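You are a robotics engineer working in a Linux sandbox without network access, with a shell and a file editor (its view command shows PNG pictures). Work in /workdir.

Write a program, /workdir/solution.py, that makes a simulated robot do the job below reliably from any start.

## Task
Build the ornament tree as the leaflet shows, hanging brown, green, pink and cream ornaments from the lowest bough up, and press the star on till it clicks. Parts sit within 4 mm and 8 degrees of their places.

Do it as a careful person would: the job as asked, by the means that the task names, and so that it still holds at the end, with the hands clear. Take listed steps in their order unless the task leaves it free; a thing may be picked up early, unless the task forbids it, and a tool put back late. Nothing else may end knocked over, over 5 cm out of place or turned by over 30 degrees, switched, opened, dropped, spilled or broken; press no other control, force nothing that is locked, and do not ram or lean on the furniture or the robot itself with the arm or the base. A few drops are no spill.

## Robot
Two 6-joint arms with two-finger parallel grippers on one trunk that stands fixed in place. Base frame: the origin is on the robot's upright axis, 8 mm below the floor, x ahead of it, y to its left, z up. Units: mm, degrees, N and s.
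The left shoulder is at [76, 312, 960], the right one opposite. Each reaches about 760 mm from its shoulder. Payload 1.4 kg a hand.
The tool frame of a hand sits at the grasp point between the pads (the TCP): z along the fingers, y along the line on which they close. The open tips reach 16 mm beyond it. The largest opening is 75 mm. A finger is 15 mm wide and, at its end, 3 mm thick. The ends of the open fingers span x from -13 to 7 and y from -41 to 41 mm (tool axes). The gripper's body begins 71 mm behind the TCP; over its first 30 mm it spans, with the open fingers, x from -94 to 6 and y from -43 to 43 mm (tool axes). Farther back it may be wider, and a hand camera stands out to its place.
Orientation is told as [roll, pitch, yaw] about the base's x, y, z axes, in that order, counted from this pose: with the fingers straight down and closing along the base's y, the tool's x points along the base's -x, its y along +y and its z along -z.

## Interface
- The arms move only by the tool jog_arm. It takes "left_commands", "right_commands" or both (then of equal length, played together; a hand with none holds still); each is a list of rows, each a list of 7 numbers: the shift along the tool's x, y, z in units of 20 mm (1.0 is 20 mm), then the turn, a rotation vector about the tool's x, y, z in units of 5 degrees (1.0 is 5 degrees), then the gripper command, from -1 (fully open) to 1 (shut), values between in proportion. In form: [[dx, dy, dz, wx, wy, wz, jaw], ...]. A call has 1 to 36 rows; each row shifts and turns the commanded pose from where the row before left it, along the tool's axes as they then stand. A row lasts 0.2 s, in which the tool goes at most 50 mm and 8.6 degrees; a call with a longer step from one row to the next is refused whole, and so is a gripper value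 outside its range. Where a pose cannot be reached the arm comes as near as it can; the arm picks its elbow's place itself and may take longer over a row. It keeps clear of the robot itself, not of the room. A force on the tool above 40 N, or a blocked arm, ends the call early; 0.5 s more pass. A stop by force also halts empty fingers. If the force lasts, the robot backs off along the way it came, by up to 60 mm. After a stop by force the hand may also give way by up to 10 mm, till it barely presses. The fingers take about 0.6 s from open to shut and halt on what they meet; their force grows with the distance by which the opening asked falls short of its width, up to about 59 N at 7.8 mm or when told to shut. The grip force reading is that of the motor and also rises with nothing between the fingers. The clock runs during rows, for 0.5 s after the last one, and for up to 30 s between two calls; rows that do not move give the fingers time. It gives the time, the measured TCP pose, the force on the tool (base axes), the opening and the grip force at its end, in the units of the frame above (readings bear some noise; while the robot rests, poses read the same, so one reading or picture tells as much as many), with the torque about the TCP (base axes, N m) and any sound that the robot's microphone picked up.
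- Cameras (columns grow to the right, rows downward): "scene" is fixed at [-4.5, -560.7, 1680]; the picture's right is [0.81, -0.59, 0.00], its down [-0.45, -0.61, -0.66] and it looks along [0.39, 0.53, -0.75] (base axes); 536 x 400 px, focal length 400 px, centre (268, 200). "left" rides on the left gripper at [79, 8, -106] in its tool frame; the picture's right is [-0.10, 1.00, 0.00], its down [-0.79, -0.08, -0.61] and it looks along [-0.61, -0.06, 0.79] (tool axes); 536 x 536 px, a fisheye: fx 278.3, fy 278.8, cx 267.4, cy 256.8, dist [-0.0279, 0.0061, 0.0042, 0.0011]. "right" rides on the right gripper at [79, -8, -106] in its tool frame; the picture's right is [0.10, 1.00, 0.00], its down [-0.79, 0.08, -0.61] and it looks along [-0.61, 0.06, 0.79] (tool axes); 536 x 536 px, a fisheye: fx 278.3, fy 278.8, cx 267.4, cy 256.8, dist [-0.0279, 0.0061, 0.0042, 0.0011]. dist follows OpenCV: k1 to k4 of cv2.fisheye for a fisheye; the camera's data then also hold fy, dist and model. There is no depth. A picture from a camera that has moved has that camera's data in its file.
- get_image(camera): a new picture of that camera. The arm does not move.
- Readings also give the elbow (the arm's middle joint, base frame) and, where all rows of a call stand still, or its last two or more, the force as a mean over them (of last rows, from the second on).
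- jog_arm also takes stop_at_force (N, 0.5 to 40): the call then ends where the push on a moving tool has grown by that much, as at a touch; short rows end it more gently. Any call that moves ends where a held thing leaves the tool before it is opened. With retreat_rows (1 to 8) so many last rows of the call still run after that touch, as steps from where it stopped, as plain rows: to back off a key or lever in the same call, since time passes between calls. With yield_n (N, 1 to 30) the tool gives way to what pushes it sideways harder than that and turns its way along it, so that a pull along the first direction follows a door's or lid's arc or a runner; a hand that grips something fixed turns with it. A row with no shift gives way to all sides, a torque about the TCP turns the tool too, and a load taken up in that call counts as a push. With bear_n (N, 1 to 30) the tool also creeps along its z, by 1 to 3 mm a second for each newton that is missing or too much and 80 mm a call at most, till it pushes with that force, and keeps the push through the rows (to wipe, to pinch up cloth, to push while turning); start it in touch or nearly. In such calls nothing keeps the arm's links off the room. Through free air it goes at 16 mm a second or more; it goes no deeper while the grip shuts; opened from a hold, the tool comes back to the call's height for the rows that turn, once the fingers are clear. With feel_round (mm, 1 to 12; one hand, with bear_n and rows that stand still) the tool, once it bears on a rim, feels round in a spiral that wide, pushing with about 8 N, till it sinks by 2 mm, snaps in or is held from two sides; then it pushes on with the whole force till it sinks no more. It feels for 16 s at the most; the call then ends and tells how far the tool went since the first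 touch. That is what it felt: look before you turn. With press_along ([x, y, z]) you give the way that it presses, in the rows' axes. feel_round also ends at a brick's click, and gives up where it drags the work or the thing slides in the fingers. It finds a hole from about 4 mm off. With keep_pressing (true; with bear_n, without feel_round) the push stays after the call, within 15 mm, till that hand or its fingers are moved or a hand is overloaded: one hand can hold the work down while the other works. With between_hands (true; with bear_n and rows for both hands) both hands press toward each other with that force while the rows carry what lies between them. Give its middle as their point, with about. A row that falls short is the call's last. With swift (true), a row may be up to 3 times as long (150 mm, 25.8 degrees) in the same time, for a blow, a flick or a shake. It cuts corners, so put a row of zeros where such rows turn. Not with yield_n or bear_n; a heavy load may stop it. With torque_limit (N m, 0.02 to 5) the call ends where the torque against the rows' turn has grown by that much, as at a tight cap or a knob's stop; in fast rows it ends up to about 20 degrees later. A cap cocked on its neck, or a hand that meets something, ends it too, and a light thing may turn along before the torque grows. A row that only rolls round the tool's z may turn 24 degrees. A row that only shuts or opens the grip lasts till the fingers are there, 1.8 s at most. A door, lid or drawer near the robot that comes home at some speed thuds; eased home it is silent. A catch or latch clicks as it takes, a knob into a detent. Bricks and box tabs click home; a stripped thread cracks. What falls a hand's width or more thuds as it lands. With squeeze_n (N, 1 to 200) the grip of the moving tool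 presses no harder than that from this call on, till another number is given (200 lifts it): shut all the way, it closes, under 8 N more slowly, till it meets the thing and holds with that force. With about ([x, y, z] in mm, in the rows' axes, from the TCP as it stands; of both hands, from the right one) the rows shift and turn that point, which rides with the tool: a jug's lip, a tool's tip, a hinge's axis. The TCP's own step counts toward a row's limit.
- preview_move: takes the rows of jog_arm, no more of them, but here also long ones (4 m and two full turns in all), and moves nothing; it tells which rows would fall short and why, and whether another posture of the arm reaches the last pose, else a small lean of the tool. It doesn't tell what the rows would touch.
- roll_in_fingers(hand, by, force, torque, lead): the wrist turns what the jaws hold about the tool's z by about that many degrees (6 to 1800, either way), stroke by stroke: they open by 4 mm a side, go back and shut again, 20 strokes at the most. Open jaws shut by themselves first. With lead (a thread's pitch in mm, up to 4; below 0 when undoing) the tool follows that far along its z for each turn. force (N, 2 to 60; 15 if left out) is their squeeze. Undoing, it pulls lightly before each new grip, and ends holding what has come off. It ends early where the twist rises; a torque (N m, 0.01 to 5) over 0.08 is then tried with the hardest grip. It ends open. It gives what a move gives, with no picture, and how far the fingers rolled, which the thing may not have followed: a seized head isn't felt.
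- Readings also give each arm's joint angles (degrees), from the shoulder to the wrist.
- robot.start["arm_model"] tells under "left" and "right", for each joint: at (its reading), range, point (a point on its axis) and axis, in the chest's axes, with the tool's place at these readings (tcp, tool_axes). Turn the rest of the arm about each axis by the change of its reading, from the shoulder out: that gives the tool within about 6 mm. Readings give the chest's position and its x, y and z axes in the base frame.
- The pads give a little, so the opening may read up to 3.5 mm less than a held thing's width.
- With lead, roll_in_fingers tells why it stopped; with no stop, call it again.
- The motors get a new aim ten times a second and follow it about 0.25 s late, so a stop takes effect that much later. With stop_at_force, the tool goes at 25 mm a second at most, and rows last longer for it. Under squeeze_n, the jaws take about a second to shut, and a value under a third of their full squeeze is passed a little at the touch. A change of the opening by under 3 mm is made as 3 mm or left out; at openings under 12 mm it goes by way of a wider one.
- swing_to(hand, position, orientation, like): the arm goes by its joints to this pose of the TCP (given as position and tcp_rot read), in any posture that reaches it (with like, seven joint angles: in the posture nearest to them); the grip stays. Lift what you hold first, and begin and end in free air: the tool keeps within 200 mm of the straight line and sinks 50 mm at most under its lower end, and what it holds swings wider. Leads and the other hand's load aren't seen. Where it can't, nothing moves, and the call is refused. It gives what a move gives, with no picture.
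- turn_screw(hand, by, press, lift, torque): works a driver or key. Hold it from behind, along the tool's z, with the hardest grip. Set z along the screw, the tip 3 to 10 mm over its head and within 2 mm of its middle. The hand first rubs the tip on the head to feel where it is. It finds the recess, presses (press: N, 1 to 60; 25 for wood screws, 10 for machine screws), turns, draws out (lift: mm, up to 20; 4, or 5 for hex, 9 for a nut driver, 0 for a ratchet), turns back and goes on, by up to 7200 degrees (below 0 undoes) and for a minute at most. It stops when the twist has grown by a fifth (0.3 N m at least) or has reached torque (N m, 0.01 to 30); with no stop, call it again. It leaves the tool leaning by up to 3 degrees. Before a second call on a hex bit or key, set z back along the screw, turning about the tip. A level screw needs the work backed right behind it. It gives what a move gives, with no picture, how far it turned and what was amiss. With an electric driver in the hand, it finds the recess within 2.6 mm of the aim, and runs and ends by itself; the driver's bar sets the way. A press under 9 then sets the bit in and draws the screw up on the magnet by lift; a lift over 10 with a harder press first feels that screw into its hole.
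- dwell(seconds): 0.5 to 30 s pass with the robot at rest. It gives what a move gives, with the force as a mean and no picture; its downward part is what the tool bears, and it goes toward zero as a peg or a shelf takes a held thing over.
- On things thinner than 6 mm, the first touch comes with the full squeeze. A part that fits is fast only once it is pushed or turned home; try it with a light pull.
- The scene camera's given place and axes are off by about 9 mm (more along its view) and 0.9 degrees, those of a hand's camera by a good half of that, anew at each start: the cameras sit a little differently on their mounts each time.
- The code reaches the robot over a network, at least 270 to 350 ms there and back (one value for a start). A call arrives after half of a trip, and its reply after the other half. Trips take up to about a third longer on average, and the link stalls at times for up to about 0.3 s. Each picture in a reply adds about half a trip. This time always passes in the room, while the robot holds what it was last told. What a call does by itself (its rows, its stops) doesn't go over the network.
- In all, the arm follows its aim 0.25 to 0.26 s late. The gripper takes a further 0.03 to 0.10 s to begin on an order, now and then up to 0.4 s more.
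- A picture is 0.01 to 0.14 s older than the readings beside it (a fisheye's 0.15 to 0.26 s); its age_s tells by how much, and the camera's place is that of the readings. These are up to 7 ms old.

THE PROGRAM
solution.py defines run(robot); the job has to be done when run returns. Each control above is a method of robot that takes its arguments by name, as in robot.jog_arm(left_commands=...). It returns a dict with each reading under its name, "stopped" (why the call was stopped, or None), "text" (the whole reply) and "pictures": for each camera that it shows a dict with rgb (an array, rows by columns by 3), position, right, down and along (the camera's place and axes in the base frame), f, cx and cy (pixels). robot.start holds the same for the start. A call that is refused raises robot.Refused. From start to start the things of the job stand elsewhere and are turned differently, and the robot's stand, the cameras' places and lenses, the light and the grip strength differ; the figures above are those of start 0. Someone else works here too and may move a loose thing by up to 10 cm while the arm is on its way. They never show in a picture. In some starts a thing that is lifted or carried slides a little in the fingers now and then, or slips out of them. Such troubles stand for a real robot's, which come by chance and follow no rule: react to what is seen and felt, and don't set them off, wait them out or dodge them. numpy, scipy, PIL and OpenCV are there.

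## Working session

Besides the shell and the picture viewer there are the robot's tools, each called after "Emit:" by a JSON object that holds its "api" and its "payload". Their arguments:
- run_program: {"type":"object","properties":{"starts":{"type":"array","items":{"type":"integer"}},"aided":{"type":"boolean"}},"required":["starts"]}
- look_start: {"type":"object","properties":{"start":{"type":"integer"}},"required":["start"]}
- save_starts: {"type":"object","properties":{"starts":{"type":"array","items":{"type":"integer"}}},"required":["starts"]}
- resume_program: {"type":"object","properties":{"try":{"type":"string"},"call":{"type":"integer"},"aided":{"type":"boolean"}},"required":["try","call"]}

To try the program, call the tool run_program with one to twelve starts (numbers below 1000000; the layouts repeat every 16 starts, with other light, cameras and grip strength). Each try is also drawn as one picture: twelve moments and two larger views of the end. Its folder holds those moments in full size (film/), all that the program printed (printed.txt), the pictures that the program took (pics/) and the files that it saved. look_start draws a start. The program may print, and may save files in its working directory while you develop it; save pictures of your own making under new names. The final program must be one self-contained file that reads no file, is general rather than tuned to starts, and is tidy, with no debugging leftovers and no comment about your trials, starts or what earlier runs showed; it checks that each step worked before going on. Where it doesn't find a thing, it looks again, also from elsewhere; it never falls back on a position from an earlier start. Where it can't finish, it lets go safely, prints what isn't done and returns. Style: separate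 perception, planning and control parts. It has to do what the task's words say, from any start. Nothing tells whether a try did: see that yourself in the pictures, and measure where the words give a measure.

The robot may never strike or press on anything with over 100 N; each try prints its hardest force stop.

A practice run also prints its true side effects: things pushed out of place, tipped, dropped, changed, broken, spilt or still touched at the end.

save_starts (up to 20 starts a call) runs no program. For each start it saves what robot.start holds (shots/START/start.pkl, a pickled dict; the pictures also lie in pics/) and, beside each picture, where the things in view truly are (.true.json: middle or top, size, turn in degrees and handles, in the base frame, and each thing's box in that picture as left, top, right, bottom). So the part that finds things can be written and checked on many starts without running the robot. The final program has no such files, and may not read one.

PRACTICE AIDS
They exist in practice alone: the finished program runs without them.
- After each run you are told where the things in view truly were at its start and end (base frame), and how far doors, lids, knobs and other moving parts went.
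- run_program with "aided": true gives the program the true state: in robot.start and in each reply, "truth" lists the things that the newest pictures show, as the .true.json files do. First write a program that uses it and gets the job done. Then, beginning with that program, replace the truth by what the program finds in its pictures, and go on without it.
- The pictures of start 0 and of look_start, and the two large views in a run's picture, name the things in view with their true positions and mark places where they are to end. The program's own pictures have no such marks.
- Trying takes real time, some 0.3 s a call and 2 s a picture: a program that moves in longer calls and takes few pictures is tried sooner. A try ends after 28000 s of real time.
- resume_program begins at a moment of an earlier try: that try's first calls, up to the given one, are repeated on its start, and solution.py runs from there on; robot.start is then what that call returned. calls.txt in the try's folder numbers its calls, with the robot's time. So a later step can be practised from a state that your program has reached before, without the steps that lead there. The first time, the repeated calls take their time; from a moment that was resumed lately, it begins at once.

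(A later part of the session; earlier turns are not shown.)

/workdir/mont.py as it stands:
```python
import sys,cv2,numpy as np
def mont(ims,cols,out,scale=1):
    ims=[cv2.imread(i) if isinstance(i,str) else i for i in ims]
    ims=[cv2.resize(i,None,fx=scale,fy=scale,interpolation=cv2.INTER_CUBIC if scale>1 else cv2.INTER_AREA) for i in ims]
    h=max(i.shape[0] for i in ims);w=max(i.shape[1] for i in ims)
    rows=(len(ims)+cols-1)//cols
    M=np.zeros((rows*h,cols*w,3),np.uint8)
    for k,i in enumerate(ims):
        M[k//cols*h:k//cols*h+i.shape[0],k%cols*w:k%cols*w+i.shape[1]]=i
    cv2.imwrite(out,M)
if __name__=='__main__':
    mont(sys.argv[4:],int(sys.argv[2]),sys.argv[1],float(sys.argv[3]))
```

View /workdir/v/a.png

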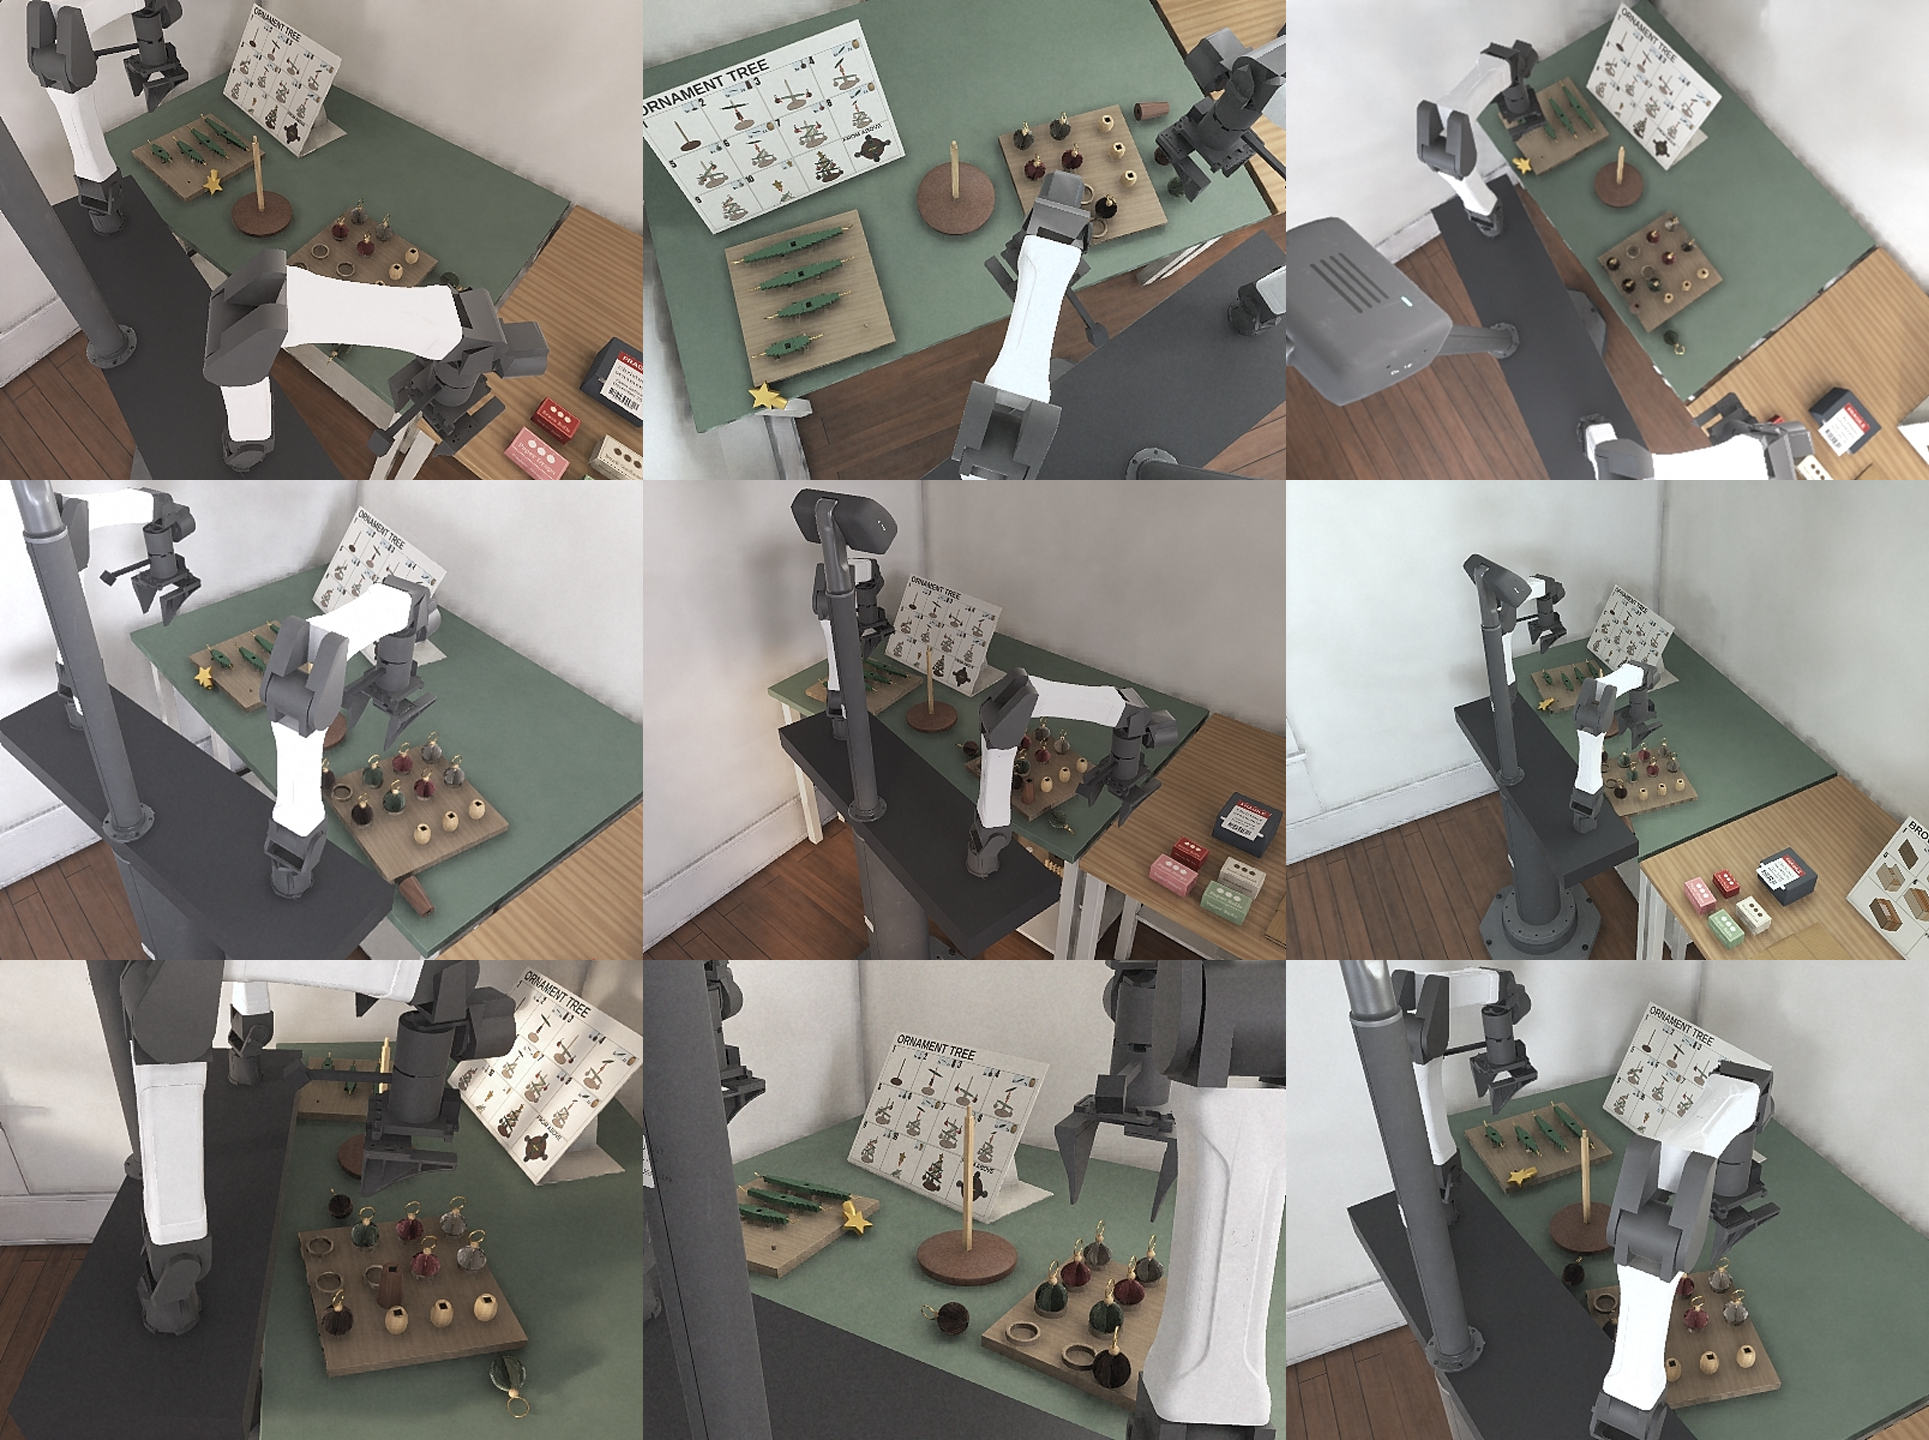

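View /workdir/v/b.png

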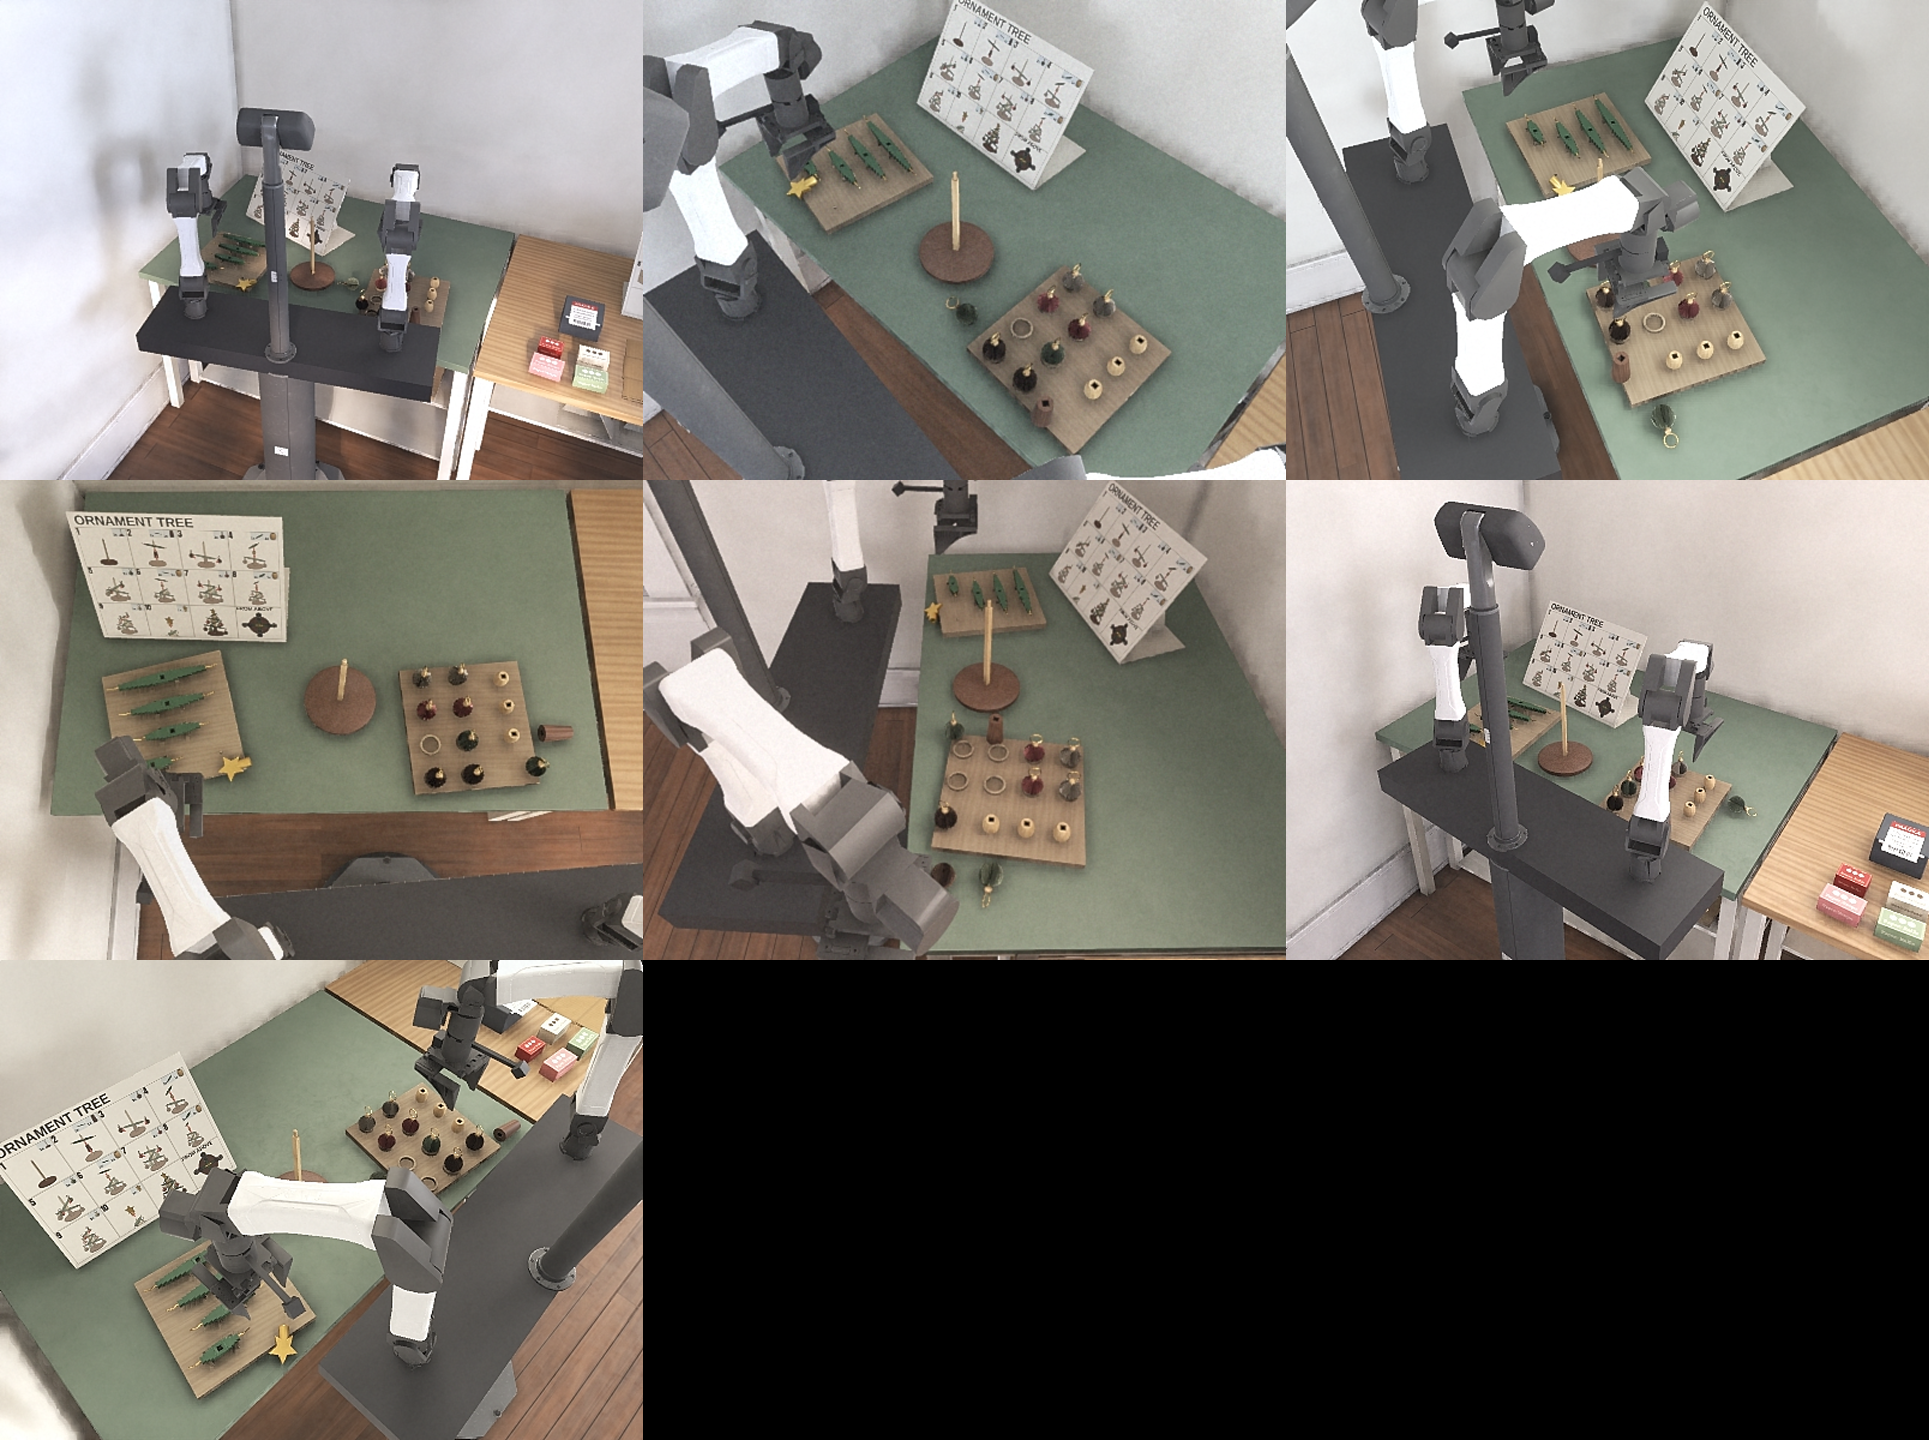

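View /workdir/v/c.png

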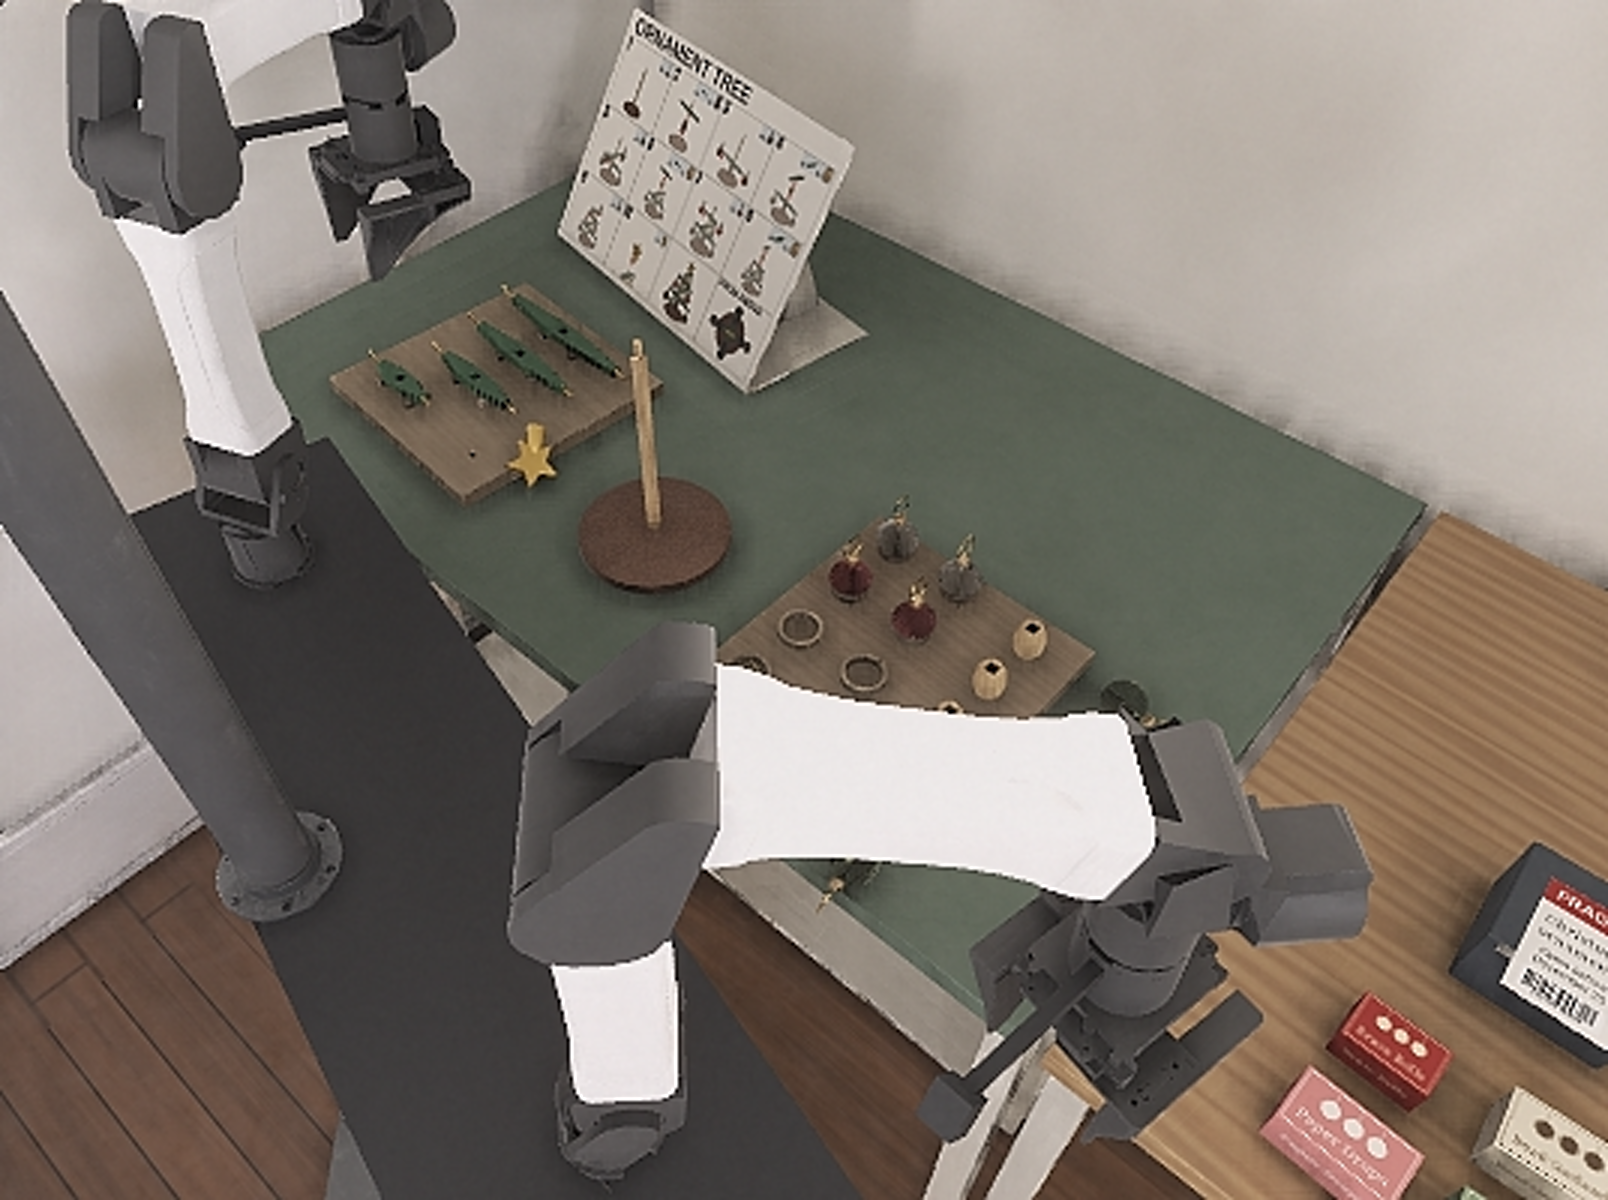

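```bash
cd /workdir; cat > kin.py <<'E'
import numpy as np
from scipy.spatial.transform import Rotation as Rot
R_DOWN=np.diag([-1.,1,-1])
def rv(v): return Rot.from_rotvec(np.asarray(v,float),degrees=True).as_matrix()
def tovec(R): return Rot.from_matrix(R).as_rotvec(degrees=True)
def from_rpy(r): return Rot.from_euler('xyz',r,degrees=True).as_matrix()@R_DOWN
def to_rpy(R): return Rot.from_matrix(R@R_DOWN).as_euler('xyz',degrees=True)
def fk(m,q,chest=(0,0,960)):
    R=np.eye(3);t=np.zeros(3);pts=[];axs=[]
    for i in range(7):
        a=np.array(m['axis'][i]);p=np.array(m['point'][i])
        pts.append(R@p+t+chest);axs.append(R@a)
        if i==2: continue
        Q=rv(a/np.linalg.norm(a)*(q[i]-m['at'][i]))
        t=R@(p-Q@p)+t;R=R@Q
    return R@np.array(m['tcp'])+t+chest,R@np.array(m['tool_axes']).T,np.array(pts),np.array(axs)
E
python3 - <<'E'
import pickle,numpy as np
from kin import *
np.set_printoptions(precision=2,suppress=True,linewidth=150)
for s in (0,1,5):
  d=pickle.load(open(f'shots/{s}/start.pkl','rb'))
  for h in ('left','right'):
    p,R,pts,axs=fk(d['arm_model'][h],[0,0,0,90,0,90,0])
    print(s,h,p,R.T.ravel()); 
    if s<1: print(np.c_[pts,axs])
for s in range(16):
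  d=pickle.load(open(f'shots/{s}/start.pkl','rb'))
  for h in ('left','right'):
    c=d['pictures'][h];R=from_rpy(d[h+'_tcp_rot'])
    if s<5: print(s,h,R.T@(c['position']-d[h+'_position']),R.T@c['along'],c['f'],c['fy'],c['cx'],c['cy'],c['dist']*100)
  print(d['pictures']['scene']['f'],d['pictures']['scene']['rgb'].shape,d['pictures']['left']['rgb'].shape,d['pictures']['left']['f'])
E
```

```text
0 left [ 565.34  299.93 1240.04] [ 0.  0. -1.  0.  1.  0.  1. -0.  0.]
[[  60.    300.    919.1     0.      0.     -1.  ]
 [  79.98  299.99  960.      0.      1.      0.  ]
 [  79.98  299.99  960.      0.      0.      0.  ]
 [  79.94  299.94 1224.      0.      1.     -0.  ]
 [ 324.99  299.92 1284.05    0.      1.     -0.  ]
 [ 399.07  300.01 1323.53   -0.      0.      1.  ]
 [ 434.3   299.94 1284.03   -1.      0.     -0.  ]]
0 right [ 565.33 -300.03 1240.02] [ 0.  0. -1.  0.  1.  0.  1. -0.  0.]
[[  60.   -300.    919.1     0.      0.      1.  ]
 [  80.03 -299.94  960.      0.      1.      0.  ]
 [  80.03 -299.94  960.      0.      0.      0.  ]
 [  79.98 -300.02 1224.      0.      1.      0.  ]
 [ 325.   -300.02 1284.06    0.      1.     -0.  ]
 [ 399.08 -300.05 1323.53    0.     -0.     -1.  ]
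 [ 434.3  -300.01 1284.07    1.     -0.      0.  ]]
1 left [ 565.38  300.03 1240.03] [-0. -0. -1.  0.  1. -0.  1. -0. -0.]
1 right [ 565.28 -300.03 1240.16] [ 0.  0. -1. -0.  1.  0.  1.  0.  0.]
5 left [ 565.25  299.95 1239.96] [-0.  0. -1.  0.  1.  0.  1. -0. -0.]
5 right [ 565.26 -300.06 1239.94] [ 0.  0. -1. -0.  1.  0.  1.  0.  0.]
0 left [  78.6     7.42 -105.24] [-0.61 -0.06  0.79] 278.3 278.8 267.4 256.8 [-2.79  0.61  0.42  0.11]
0 right [  78.58   -7.89 -106.52] [-0.61  0.06  0.79] 278.3 278.8 267.4 256.8 [-2.79  0.61  0.42  0.11]
400.4 (400, 536, 3) (536, 536, 3) 278.3
1 left [  78.81    7.16 -104.99] [-0.61 -0.06  0.79] 278.3 278.8 267.4 256.8 [-2.79  0.61  0.42  0.11]
1 right [  79.33   -8.24 -107.51] [-0.61  0.06  0.79] 278.3 278.8 267.4 256.8 [-2.79  0.61  0.42  0.11]
490.1 (400, 536, 3) (536, 536, 3) 278.3
2 left [  79.96    7.8  -103.81] [-0.61 -0.06  0.79] 278.3 278.8 267.4 256.8 [-2.79  0.61  0.42  0.11]
2 right [  79.58   -7.97 -107.2 ] [-0.61  0.06  0.79] 278.3 278.8 267.4 256.8 [-2.79  0.61  0.42  0.11]
317.9 (400, 536, 3) (536, 536, 3) 278.3
3 left [  78.77    7.57 -105.51] [-0.61 -0.06  0.79] 278.3 278.8 267.4 256.8 [-2.79  0.61  0.42  0.11]
3 right [  79.03   -7.6  -107.58] [-0.61  0.06  0.79] 278.3 278.8 267.4 256.8 [-2.79  0.61  0.42  0.11]
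549.5 (400, 536, 3) (536, 536, 3) 278.3
4 left [  78.48    7.51 -105.25] [-0.61 -0.06  0.79] 278.3 278.8 267.4 256.8 [-2.79  0.61  0.42  0.11]
4 right [  79.19   -7.91 -107.37] [-0.61  0.06  0.79] 278.3 278.8 267.4 256.8 [-2.79  0.61  0.42  0.11]
549.5 (400, 536, 3) (536, 536, 3) 278.3
549.5 (400, 536, 3) (536, 536, 3) 278.3
481.9 (400, 536, 3) (536, 536, 3) 278.3
549.5 (400, 536, 3) (536, 536, 3) 278.3
549.5 (400, 536, 3) (536, 536, 3) 278.3
549.5 (400, 536, 3) (536, 536, 3) 278.3
484.1 (400, 536, 3) (536, 536, 3) 278.3
542.5 (400, 536, 3) (536, 536, 3) 278.3
475.9 (400, 536, 3) (536, 536, 3) 278.3
417.5 (400, 536, 3) (536, 536, 3) 278.3
549.5 (400, 536, 3) (536, 536, 3) 278.3
421.7 (400, 536, 3) (536, 536, 3) 278.3
```

```bash
cd /workdir; mkdir -p src; cat > src/base.py <<'E'
import numpy as np, cv2, pickle
from scipy.spatial.transform import Rotation as Rot
np.set_printoptions(precision=1,suppress=True,linewidth=170)
R_DOWN=np.diag([-1.,1,-1])
def rv(v): return Rot.from_rotvec(np.asarray(v,float),degrees=True).as_matrix()
def tovec(R): return Rot.from_matrix(R).as_rotvec(degrees=True)
def from_rpy(r): return Rot.from_euler('xyz',r,degrees=True).as_matrix()@R_DOWN
def to_rpy(R): return Rot.from_matrix(R@R_DOWN).as_euler('xyz',degrees=True)
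def unit(v): v=np.asarray(v,float); return v/np.linalg.norm(v)
R_ZERO=np.array([[0,0,1.],[0,1,0],[-1,0,0]])
LO=np.array([-148,-88,2,-88,2,-118.]);HI=np.array([173,118,175,88,178,118.])
def ik(hand,p,R):
    s=1 if hand=='left' else -1
    W=p+R@[-44,0,-166.3]-[60,300*s,960]
    yaw=np.degrees(np.arctan2(W[1],W[0]))
    th,ps,ph=Rot.from_matrix(rv([0,0,-yaw])@R@R_ZERO.T).as_euler('YZX',degrees=True)
    r=np.hypot(W[0],W[1])-20-74.1*np.cos(np.radians(th));z=W[2]+74.1*np.sin(np.radians(th))
    a,b=264.,np.hypot(245,60);d=np.hypot(r,z)
    c=(d*d-a*a-b*b)/(2*a*b)
    if abs(c)>1: return None
    e=np.arccos(c)
    q1=np.degrees(np.arctan2(r,z)-np.arctan2(b*np.sin(e),a+b*np.cos(e)))
    q3=np.degrees(e+np.arctan2(60,245))
    return np.array([-s*yaw,q1,q3,th-q1-q3+90,90+s*ps,-s*ph])
def margin(hand,p,R):
    q=ik(hand,p,R)
    return -99 if q is None else min((q-LO).min(),(HI-q).min())
class Arm:
    def __init__(s,robot,hand):
        s.robot=robot;s.hand=hand;s.take(robot.start);s.cp=s.p.copy();s.cR=s.R.copy();s.jaw=-1.;s.log=[]
    def take(s,r):
        h=s.hand;s.r=r;s.p=np.array(r[h+'_position']);s.R=from_rpy(r[h+'_tcp_rot']);s.F=np.array(r[h+'_force']);s.w=r[h+'_grip_width'];s.q=np.array(r[h+'_joint angles'])[[0,1,3,4,5,6]]
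    def rows(s,p,R,step=40,turn=8,p0=None,R0=None):
        p0=s.cp if p0 is None else p0;R0=s.cR if R0 is None else R0
        w=tovec(R0.T@R);n=int(max(1,np.ceil(np.linalg.norm(p-p0)/step),np.ceil(np.linalg.norm(w)/turn)))
        return [[*map(float,(R0@rv(w*k/n)).T@(p-p0)/n/20),*map(float,w/n/5),s.jaw] for k in range(n)]
    def jog(s,rows,**kw):
        for i in range(0,len(rows),36):
            r=s.robot.jog_arm(**{s.hand+'_commands':rows[i:i+36]},**kw);s.take(r)
            if r['stopped']: print('STOP',r['stopped']);break
        return r
    def go(s,p,R=None,step=40,still=0,**kw):
        p=np.array(p,float);R=s.cR if R is None else R
        r=s.jog(s.rows(p,R,step)+[[0]*6+[s.jaw]]*still,**kw);s.cp=p;s.cR=R
        q=ik(s.hand,p,R)
        print(s.hand,'t',r['time_s'],'cmd',p,to_rpy(R),'err',s.p-p,tovec(s.R@R.T),'dq',None if q is None else np.round(s.q-q,1),'F',s.F,'w',s.w,list(r['pictures']))
        return r
SHOTS=[]
def shot(robot,cam,tag=''):
    r=robot.get_image(camera=cam)
    d={k:v for k,v in r.items()};d['tag']=tag;SHOTS.append(d)
    return r
def save(): pickle.dump(SHOTS,open('shots.pkl','wb'))
def view_pose(target,dist,yaw,pitch,aim=(-0.38,0,0.925)):
    R=from_rpy([0,pitch,yaw]);cam=np.array(target,float)-R@unit(aim)*dist
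    return cam-R@[79,0,-106],R
E
python3 - <<'E'
import pickle,numpy as np,sys
sys.path.insert(0,'src')
from base import *
d=pickle.load(open(f'shots/12/start.pkl','rb'));c=d['pictures']['scene']
for u,v in [(99,158),(287,161),(234,288)]:
    r=c['right']*(u/1.2-c['cx'])/c['f']+c['down']*(v/1.2-c['cy'])/c['f']+c['along']
    print(c['position']+r*(734-c['position'][2])/r[2])
for h in ('left','right'):
    print(ik(h,np.array(d[h+'_position']),from_rpy(d[h+'_tcp_rot'])),d[h+'_joint angles'])
# reach
for pitch in (30,15,0,-15,-30,-45,-60,-75,-90):
    out=[]
    for z in (750,800,900,1000,1050,1100):
        ok=[r for r in range(0,900,5) if margin('left',np.array([60+r,300,z]),from_rpy([0,pitch,0]))>2]
        out.append((z,min(ok),max(ok)) if ok else None)
    print(pitch,out)
E
```

```text
[732.8 677.4 734. ]
[691.1 248.5 734. ]
[407.3 381.8 734. ]
[-28.9   5.3  97.5  77.   90.3 -28.7] [-28.9, 5.3, 0.0, 97.4, 77.0, 90.3, -28.7]
[-37.9   3.9 104.3  71.4  90.3 -37.8] [-37.8, 4.0, 0.0, 104.3, 71.3, 90.4, -37.7]
30 [(750, 0, 350), (800, 0, 335), (900, 0, 250), None, None, None]
15 [(750, 10, 425), (800, 0, 415), (900, 0, 355), None, None, None]
0 [(750, 65, 490), (800, 25, 485), (900, 0, 445), (1000, 110, 335), None, None]
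-15 [(750, 130, 550), (800, 85, 545), (900, 20, 520), (1000, 75, 460), (1050, 140, 400), None]
-30 [(750, 195, 615), (800, 165, 610), (900, 50, 585), (1000, 60, 540), (1050, 90, 505), (1100, 135, 455)]
-45 [(750, 255, 675), (800, 245, 670), (900, 120, 655), (1000, 90, 615), (1050, 90, 585), (1100, 90, 545)]
-60 [(750, 335, 715), (800, 300, 720), (900, 185, 710), (1000, 125, 680), (1050, 125, 655), (1100, 125, 625)]
-75 [(750, 475, 745), (800, 430, 750), (900, 325, 755), (1000, 200, 735), (1050, 160, 715), (1100, 150, 695)]
-90 [(750, 595, 745), (800, 575, 760), (900, 480, 775), (1000, 305, 765), (1050, 225, 755), (1100, 190, 740)]
```

```bash
cd /workdir; cat > src/e1.py <<'E'
def run(robot):
    L=Arm(robot,'left');Rr=Arm(robot,'right')
    for tgt,d,yaw,pitch in [((770,460,870),330,10,-45),((790,570,910),190,15,-40),((770,360,910),190,0,-40),((750,570,820),190,15,-40),((730,360,820),190,0,-40),((715,330,780),150,0,-40),
        ((560,510,770),260,15,-10),((441,542,770),180,15,-10),((441,542,770),190,15,-45),((407,382,745),190,0,0),((407,382,745),200,30,-40)]:
        p,R=view_pose(tgt,d,yaw,pitch,aim=(-0.2,0,1))
        print('margin',margin('left',p,R))
        L.go(p,R,still=2)
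        r=shot(robot,'left')
    print(r['text']);print(L.r['text']);print(r.get('truth'))
    for tgt,d,yaw,pitch in [((562,130,980),350,40,-50),((562,130,980),170,40,-70),((562,130,880),330,40,-50),((480,-130,790),300,20,-10),((370,-100,800),190,20,-10),((370,-136,800),190,20,-50),((449,-300,760),200,0,-30),((511,-229,780),170,0,0)]:
        p,R=view_pose(tgt,d,yaw,pitch,aim=(-0.3,0,1))
        print('margin',margin('right',p,R))
        Rr.go(p,R,still=2)
        r=shot(robot,'right')
    shot(robot,'scene')
    save()
E
cat src/base.py src/e1.py > solution.py
```

```text
(no output)
```

Emit:
{"api": "run_program", "payload": {"starts": [12], "aided": true}}

```text
start 12: the program ran to its end; ended at 53 s after 39 calls; force stops 0; side effects: none; picture: runs/002_start12/film.png
truly, at the start (base frame, mm): ornament tree stand middle [562.0, 130.0, 862.0], turned -110.0 degrees; turned trunk middle [449.0, -336.0, 750.0], turned 1.0 degrees; longest fir bough middle [637.0, 520.0, 767.0], turned -80.0 degrees; little brown paper ball middle [368.0, -56.0, 790.0], turned -89.0 degrees; little brown paper ball middle [369.0, -136.0, 790.0], turned -89.0 degrees; trunk bead middle [446.0, -230.0, 769.0], turned -89.0 degrees; long fir bough middle [574.0, 509.0, 767.0], turned -80.0 degrees; little green paper ball middle [374.0, -271.0, 790.0], turned 130.0 degrees; little green paper ball middle [443.0, -135.0, 790.0], turned -89.0 degrees; trunk bead middle [511.0, -229.0, 769.0], turned -89.0 degrees; short fir bough middle [512.0, 498.0, 767.0], turned -80.0 degrees; little pink paper drop middle [516.0, -54.0, 790.0], turned -89.0 degrees; little pink paper drop middle [517.0, -134.0, 790.0], turned -89.0 degrees; trunk bead middle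 [576.0, -229.0, 769.0], turned -89.0 degrees; shortest fir bough middle [441.0, 542.0, 767.0], turned -80.0 degrees; little cream paper drop middle [590.0, -53.0, 790.0], turned -89.0 degrees
truly, at the end (base frame, mm): ornament tree stand middle [562.0, 130.0, 862.0], turned -110.0 degrees; turned trunk middle [449.0, -336.0, 750.0], turned 1.0 degrees; longest fir bough middle [637.0, 520.0, 767.0], turned -80.0 degrees; little brown paper ball middle [368.0, -56.0, 790.0], turned -89.0 degrees; little brown paper ball middle [369.0, -136.0, 790.0], turned -89.0 degrees; trunk bead middle [446.0, -230.0, 769.0], turned -89.0 degrees; long fir bough middle [574.0, 509.0, 767.0], turned -80.0 degrees; little green paper ball middle [374.0, -271.0, 790.0], turned 130.0 degrees; little green paper ball middle [443.0, -135.0, 790.0], turned -89.0 degrees; trunk bead middle [511.0, -229.0, 769.0], turned -89.0 degrees; short fir bough middle [512.0, 498.0, 767.0], turned -80.0 degrees; little pink paper drop middle [516.0, -54.0, 790.0], turned -89.0 degrees; little pink paper drop middle [517.0, -134.0, 790.0], turned -89.0 degrees; trunk bead middle [576.0, -229.0, 769.0], turned -89.0 degrees; shortest fir bough middle [441.0, 542.0, 767.0], turned -80.0 degrees; little cream paper drop middle [590.0, -53.0, 790.0], turned -89.0 degrees
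89.0, 'tilt': 0, 'foot_top_z': [752.0, 828.0]}, {'name': 'trunk bead', 'centre': [511.0, -229.0, 769.0], 'size': [31.0, 31.0, 35.0], 'yaw': -89.0, 'tilt': 0, 'foot_top_z': [752.0, 787.0]}, {'name': 'short fir bough', 'centre': [512.0, 498.0, 767.0], 'size': [174.0, 25.0, 14.0], 'yaw': -80.0, 'tilt': 0, 'foot_top_z': [760.0, 774.0]}, {'name': 'little pink paper drop', 'centre': [516.0, -54.0, 790.0], 'size': [44.0, 44.0, 77.0], 'yaw': -89.0, 'tilt': 0, 'foot_top_z': [752.0, 828.0]}, {'name': 'little pink paper drop', 'centre': [517.0, -134.0, 790.0], 'size': [44.0, 44.0, 77.0], 'yaw': -89.0, 'tilt': 0, 'foot_top_z': [752.0, 828.0]}, {'name': 'trunk bead', 'centre': [576.0, -229.0, 769.0], 'size': [31.0, 31.0, 35.0], 'yaw': -89.0, 'tilt': 0, 'foot_top_z': [752.0, 787.0]}, {'name': 'shortest fir bough', 'centre': [441.0, 542.0, 767.0], 'size': [138.0, 24.0, 14.0], 'yaw': -80.0, 'tilt': 0, 'foot_top_z': [760.0, 774.0]}, {'name': 'little cream paper drop', 'centre': [590.0, -53.0, 790.0], 'size': [44.0, 44.0, 77.0], 'yaw': -89.0, 'tilt': 0, 'foot_top_z': [752.0, 828.0]}]
margin 42.962061086262395
right t 33.8 cmd [ 416.9    8.2 1110.8] [  0. -50.  40.] err [ 0.2 -1.5 -1. ] [-0.1  0.2 -0.3] dq [-0.1 -0.   0.3 -0.   0.1  0.1] F [-1.6 -1.2 -2.4] w 75.0 []
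margin 78.26236550730255
right t 36.5 cmd [ 529.   102.3 1027.8] [  0. -70.  40.] err [-0.7 -0.4 -0.3] [-0.1  0.  -0.2] dq [ 0.1 -0.1  0.1  0.1  0.3  0. ] F [-3.2 -2.1 -0.2] w 75.0 []
margin 67.49174511824941
right t 39.0 cmd [ 430.9   20.  1002.9] [  0. -50.  40.] err [ 1.1 -0.   0.1] [ 0.1 -0.4 -0. ] dq [ 0.  -0.   0.2 -0.6  0.1 -0.1] F [4.2 2.4 0.4] w 75.0 []
margin 14.533823685900302
right t 41.9 cmd [ 443.7 -143.2  967.3] [  0. -10.  20.] err [-0.1  0.1  0.4] [ 0.2  0.1 -0.1] dq [-0.1 -0.   0.1 -0.1 -0.2 -0. ] F [-2.9 -0.9 -1.4] w 75.0 []
margin 38.13381427898132
right t 44.2 cmd [380.2 -96.3 879.1] [  0. -10.  20.] err [ 0.8  0.8 -0.8] [0.1 0.3 0. ] dq [-0.1  0.4 -0.6  0.3 -0.3 -0.1] F [2.7 2.1 0.9] w 75.0 []
margin 18.686668839210085
right t 46.9 cmd [ 330.  -150.5  867.5] [  0. -50.  20.] err [ 0.4  0.  -0.3] [-0.1  0.2 -0.3] dq [ 0.   0.4 -0.2  0.1  0.3  0.3] F [ 2.1  1.  -0.8] w 75.0 []
margin 48.707408650201856
right t 49.6 cmd [ 424.9 -300.   844.9] [  0. -30.   0.] err [-0.9 -1.3  0. ] [-0.  -0.1 -0.2] dq [-0.2 -0.2  0.3 -0.2  0.   0. ] F [-1.6  0.5 -0.4] w 75.0 []
margin -99
right t 52.1 cmd [ 541.2 -229.   836.8] [0. 0. 0.] err [-4.5 -3.6  0.3] [-0.1 -1.3  0.1] dq None F [-6.3 -0.4 -0.7] w 75.0 []
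```

```bash
cd /workdir; ls runs/002_start12 runs/002_start12/pics | head -30 | tr '\n' ' '; cut -c1-220 runs/002_start12/printed.txt | head -64; python3 mont.py v/a.png 3 1.2 $(ls runs/002_start12/pics/*left.png | head -6)
```

```text
runs/002_start12: calls.txt film film.png pics printed.txt shots.pkl solution.py  runs/002_start12/pics: 000_left.json 000_left.png 000_right.json 000_right.png 000_scene.json 000_scene.png 002_left.json 002_left.png 004_left.json 004_left.png 007_left.json 007_left.png 009_left.json 009_left.png 012_left.json 012_left.png 014_left.json 014_left.png 017_left.json 017_left.png margin 33.732480511176654
left t 3.0 cmd [ 628.4  435.  1034. ] [  0. -45.  10.] err [ 0.7 -0.9  0.1] [ 0.1  0.  -0.2] dq [ 0.1  0.2 -0.3  0.2  0.1 -0.1] F [-7.8 -1.4 -3.8] w 75.0 []
margin -99
left t 4.7 cmd [771.  564.9 998.3] [  0. -40.  15.] err [-133.3 -121.8   33.2] [ 1.  -4.6 -4.6] dq None F [-3.9 -0.8 -0.2] w 75.0 []
margin -99
left t 7.6 cmd [750.4 360.  998.3] [  0. -40.   0.] err [-149.7 -119.6   25.6] [ 0.8 -4.2 -4.7] dq None F [ 2.4 -1.6  1.7] w 75.0 []
margin -99
left t 10.5 cmd [731.  564.9 908.3] [  0. -40.  15.] err [-126.9 -115.5   31.8] [ 1.1 -4.5 -4.4] dq None F [5.7 2.1 0.4] w 75.0 []
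margin -99
left t 13.4 cmd [710.4 360.  908.3] [  0. -40.   0.] err [-141.4 -114.9   23.3] [ 0.8 -4.2 -4.8] dq None F [1.5 0.3 0.1] w 75.0 []
margin -99
left t 15.5 cmd [726.6 330.  843.3] [  0. -40.   0.] err [-140.  -113.1   25.5] [ 0.9 -4.3 -4.7] dq None F [-2.   0.   0.4] w 75.0 []
margin -99
left t 18.7 cmd [561.7 510.4 921.6] [  0. -10.  15.] err [-130.9 -101.9   16. ] [ 1.2 -4.5 -4.7] dq None F [1.8 1.8 0.3] w 75.0 []
margin 27.42526442135012
left t 21.1 cmd [470.7 550.  847. ] [  0. -10.  15.] err [-121.2  -93.6    9.6] [ 1.2 -4.4 -4.6] dq [  2.7 -38.4  59.5 -25.4  -1.5  -1.7] F [1.9 0.3 0.6] w 75.0 []
margin 50.04644193549551
left t 23.8 cmd [414.7 534.9 856.3] [  0. -45.  15.] err [-121.6  -88.4    5.5] [ 1.2 -4.5 -4.5] dq [ -5.1 -35.   35.2  -2.6  -8.1  -5.9] F [1.  0.2 1.1] w 75.0 []
margin 31.38512072086538
left t 26.7 cmd [448.7 382.  825.3] [0. 0. 0.] err [-132.2  -91.2    5.3] [ 1.1 -4.4 -5. ] dq [ 13.8 -31.6  47.1 -19.7   1.2   8.7] F [-1.  -0.1  0.4] w 75.0 []
margin 31.077942324445104
left t 29.4 cmd [383.2 368.3 839.6] [  0. -40.  30.] err [-125.2  -85.4   -1.5] [ 0.2 -0.7 -8. ] dq [ 26.4 -34.6  22.7  16.8  11.   15.8] F [ 3.2 -0.2  0.1] w 75.0 []
taken
time_s: 29.4
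left_position: [258.0, 282.9, 838.1]
left_tcp_rot: [-0.1, -40.7, 22.1]
left_force: [3.2, -0.2, 0.1]
left_torque: [-0.02, -0.02, -0.06]
left_grip_width: 75.0
left_grasp_force: 0.0
left_joint angles: [19.4, -32.4, 0.0, 166.6, 13.0, 115.6, 33.9]
left_elbow: [-55.3, 340.1, 1183.1]
left hand out of reach, approached as far as the arm can: row 7 (row 7: the arm would meet the robot's body; short by 7.0 mm and 5.0 degrees)
right_position: [245.3, -479.5, 963.3]
right_tcp_rot: [-0.6, -0.1, -0.2]
right_force: [0.8, -0.2, 0.6]
right_torque: [0.01, -0.05, 0.01]
right_grip_width: 75.0
right_grasp_force: 0.1
right_joint angles: [-37.9, 4.0, 0.0, 104.3, 71.3, 90.4, -37.7]
right_elbow: [90.0, -323.1, 1223.0]
left joints allow a turn about the tool's z of: [0.0, -50.0]
chest position: [-0.1, 0.1, 960.0]
chest axes: [[1.0, 0.0, 0.0], [0.0, 1.0, 0.0], [0.0, 0.0, 1.0]]
[{'name': 'ornament tree stand', 'centre': [562.0, 130.0, 862.0], 'size': [160.0, 160.0, 257.0], 'yaw': -110.0, 'tilt': 0, 'foot_top_z': [734.0, 991.0]}, {'name': 'turned trunk', 'centre': [449.0, -336.0, 750.0], 'size':
margin 42.962061086262395
right t 33.8 cmd [ 416.9    8.2 1110.8] [  0. -50.  40.] err [ 0.2 -1.5 -1. ] [-0.1  0.2 -0.3] dq [-0.1 -0.   0.3 -0.   0.1  0.1] F [-1.6 -1.2 -2.4] w 75.0 []
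margin 78.26236550730255
right t 36.5 cmd [ 529.   102.3 1027.8] [  0. -70.  40.] err [-0.7 -0.4 -0.3] [-0.1  0.  -0.2] dq [ 0.1 -0.1  0.1  0.1  0.3  0. ] F [-3.2 -2.1 -0.2] w 75.0 []
margin 67.49174511824941
right t 39.0 cmd [ 430.9   20.  1002.9] [  0. -50.  40.] err [ 1.1 -0.   0.1] [ 0.1 -0.4 -0. ] dq [ 0.  -0.   0.2 -0.6  0.1 -0.1] F [4.2 2.4 0.4] w 75.0 []
margin 14.533823685900302
right t 41.9 cmd [ 443.7 -143.2  967.3] [  0. -10.  20.] err [-0.1  0.1  0.4] [ 0.2  0.1 -0.1] dq [-0.1 -0.   0.1 -0.1 -0.2 -0. ] F [-2.9 -0.9 -1.4] w 75.0 []
margin 38.13381427898132
right t 44.2 cmd [380.2 -96.3 879.1] [  0. -10.  20.] err [ 0.8  0.8 -0.8] [0.1 0.3 0. ] dq [-0.1  0.4 -0.6  0.3 -0.3 -0.1] F [2.7 2.1 0.9] w 75.0 []
margin 18.686668839210085
right t 46.9 cmd [ 330.  -150.5  867.5] [  0. -50.  20.] err [ 0.4  0.  -0.3] [-0.1  0.2 -0.3] dq [ 0.   0.4 -0.2  0.1  0.3  0.3] F [ 2.1  1.  -0.8] w 75.0 []
margin 48.707408650201856
right t 49.6 cmd [ 424.9 -300.   844.9] [  0. -30.   0.] err [-0.9 -1.3  0. ] [-0.  -0.1 -0.2] dq [-0.2 -0.2  0.3 -0.2  0.   0. ] F [-1.6  0.5 -0.4] w 75.0 []
margin -99
right t 52.1 cmd [ 541.2 -229.   836.8] [0. 0. 0.] err [-4.5 -3.6  0.3] [-0.1 -1.3  0.1] dq None F [-6.3 -0.4 -0.7] w 75.0 []
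```

```bash
cd /workdir; python3 - <<'E'
import pickle,cv2,numpy as np
from mont import mont
S=pickle.load(open('runs/002_start12/shots.pkl','rb'))
im=[cv2.cvtColor(list(s['pictures'].values())[0]['rgb'],cv2.COLOR_RGB2BGR)[::-1,::-1] for s in S]
mont([i[100:] for i in im[0:4]],2,'v/a.png',1.8)
mont([i[130:,60:476] for i in im[11:19]],4,'v/b.png',1.2)
E
```

```text
(no output)
```

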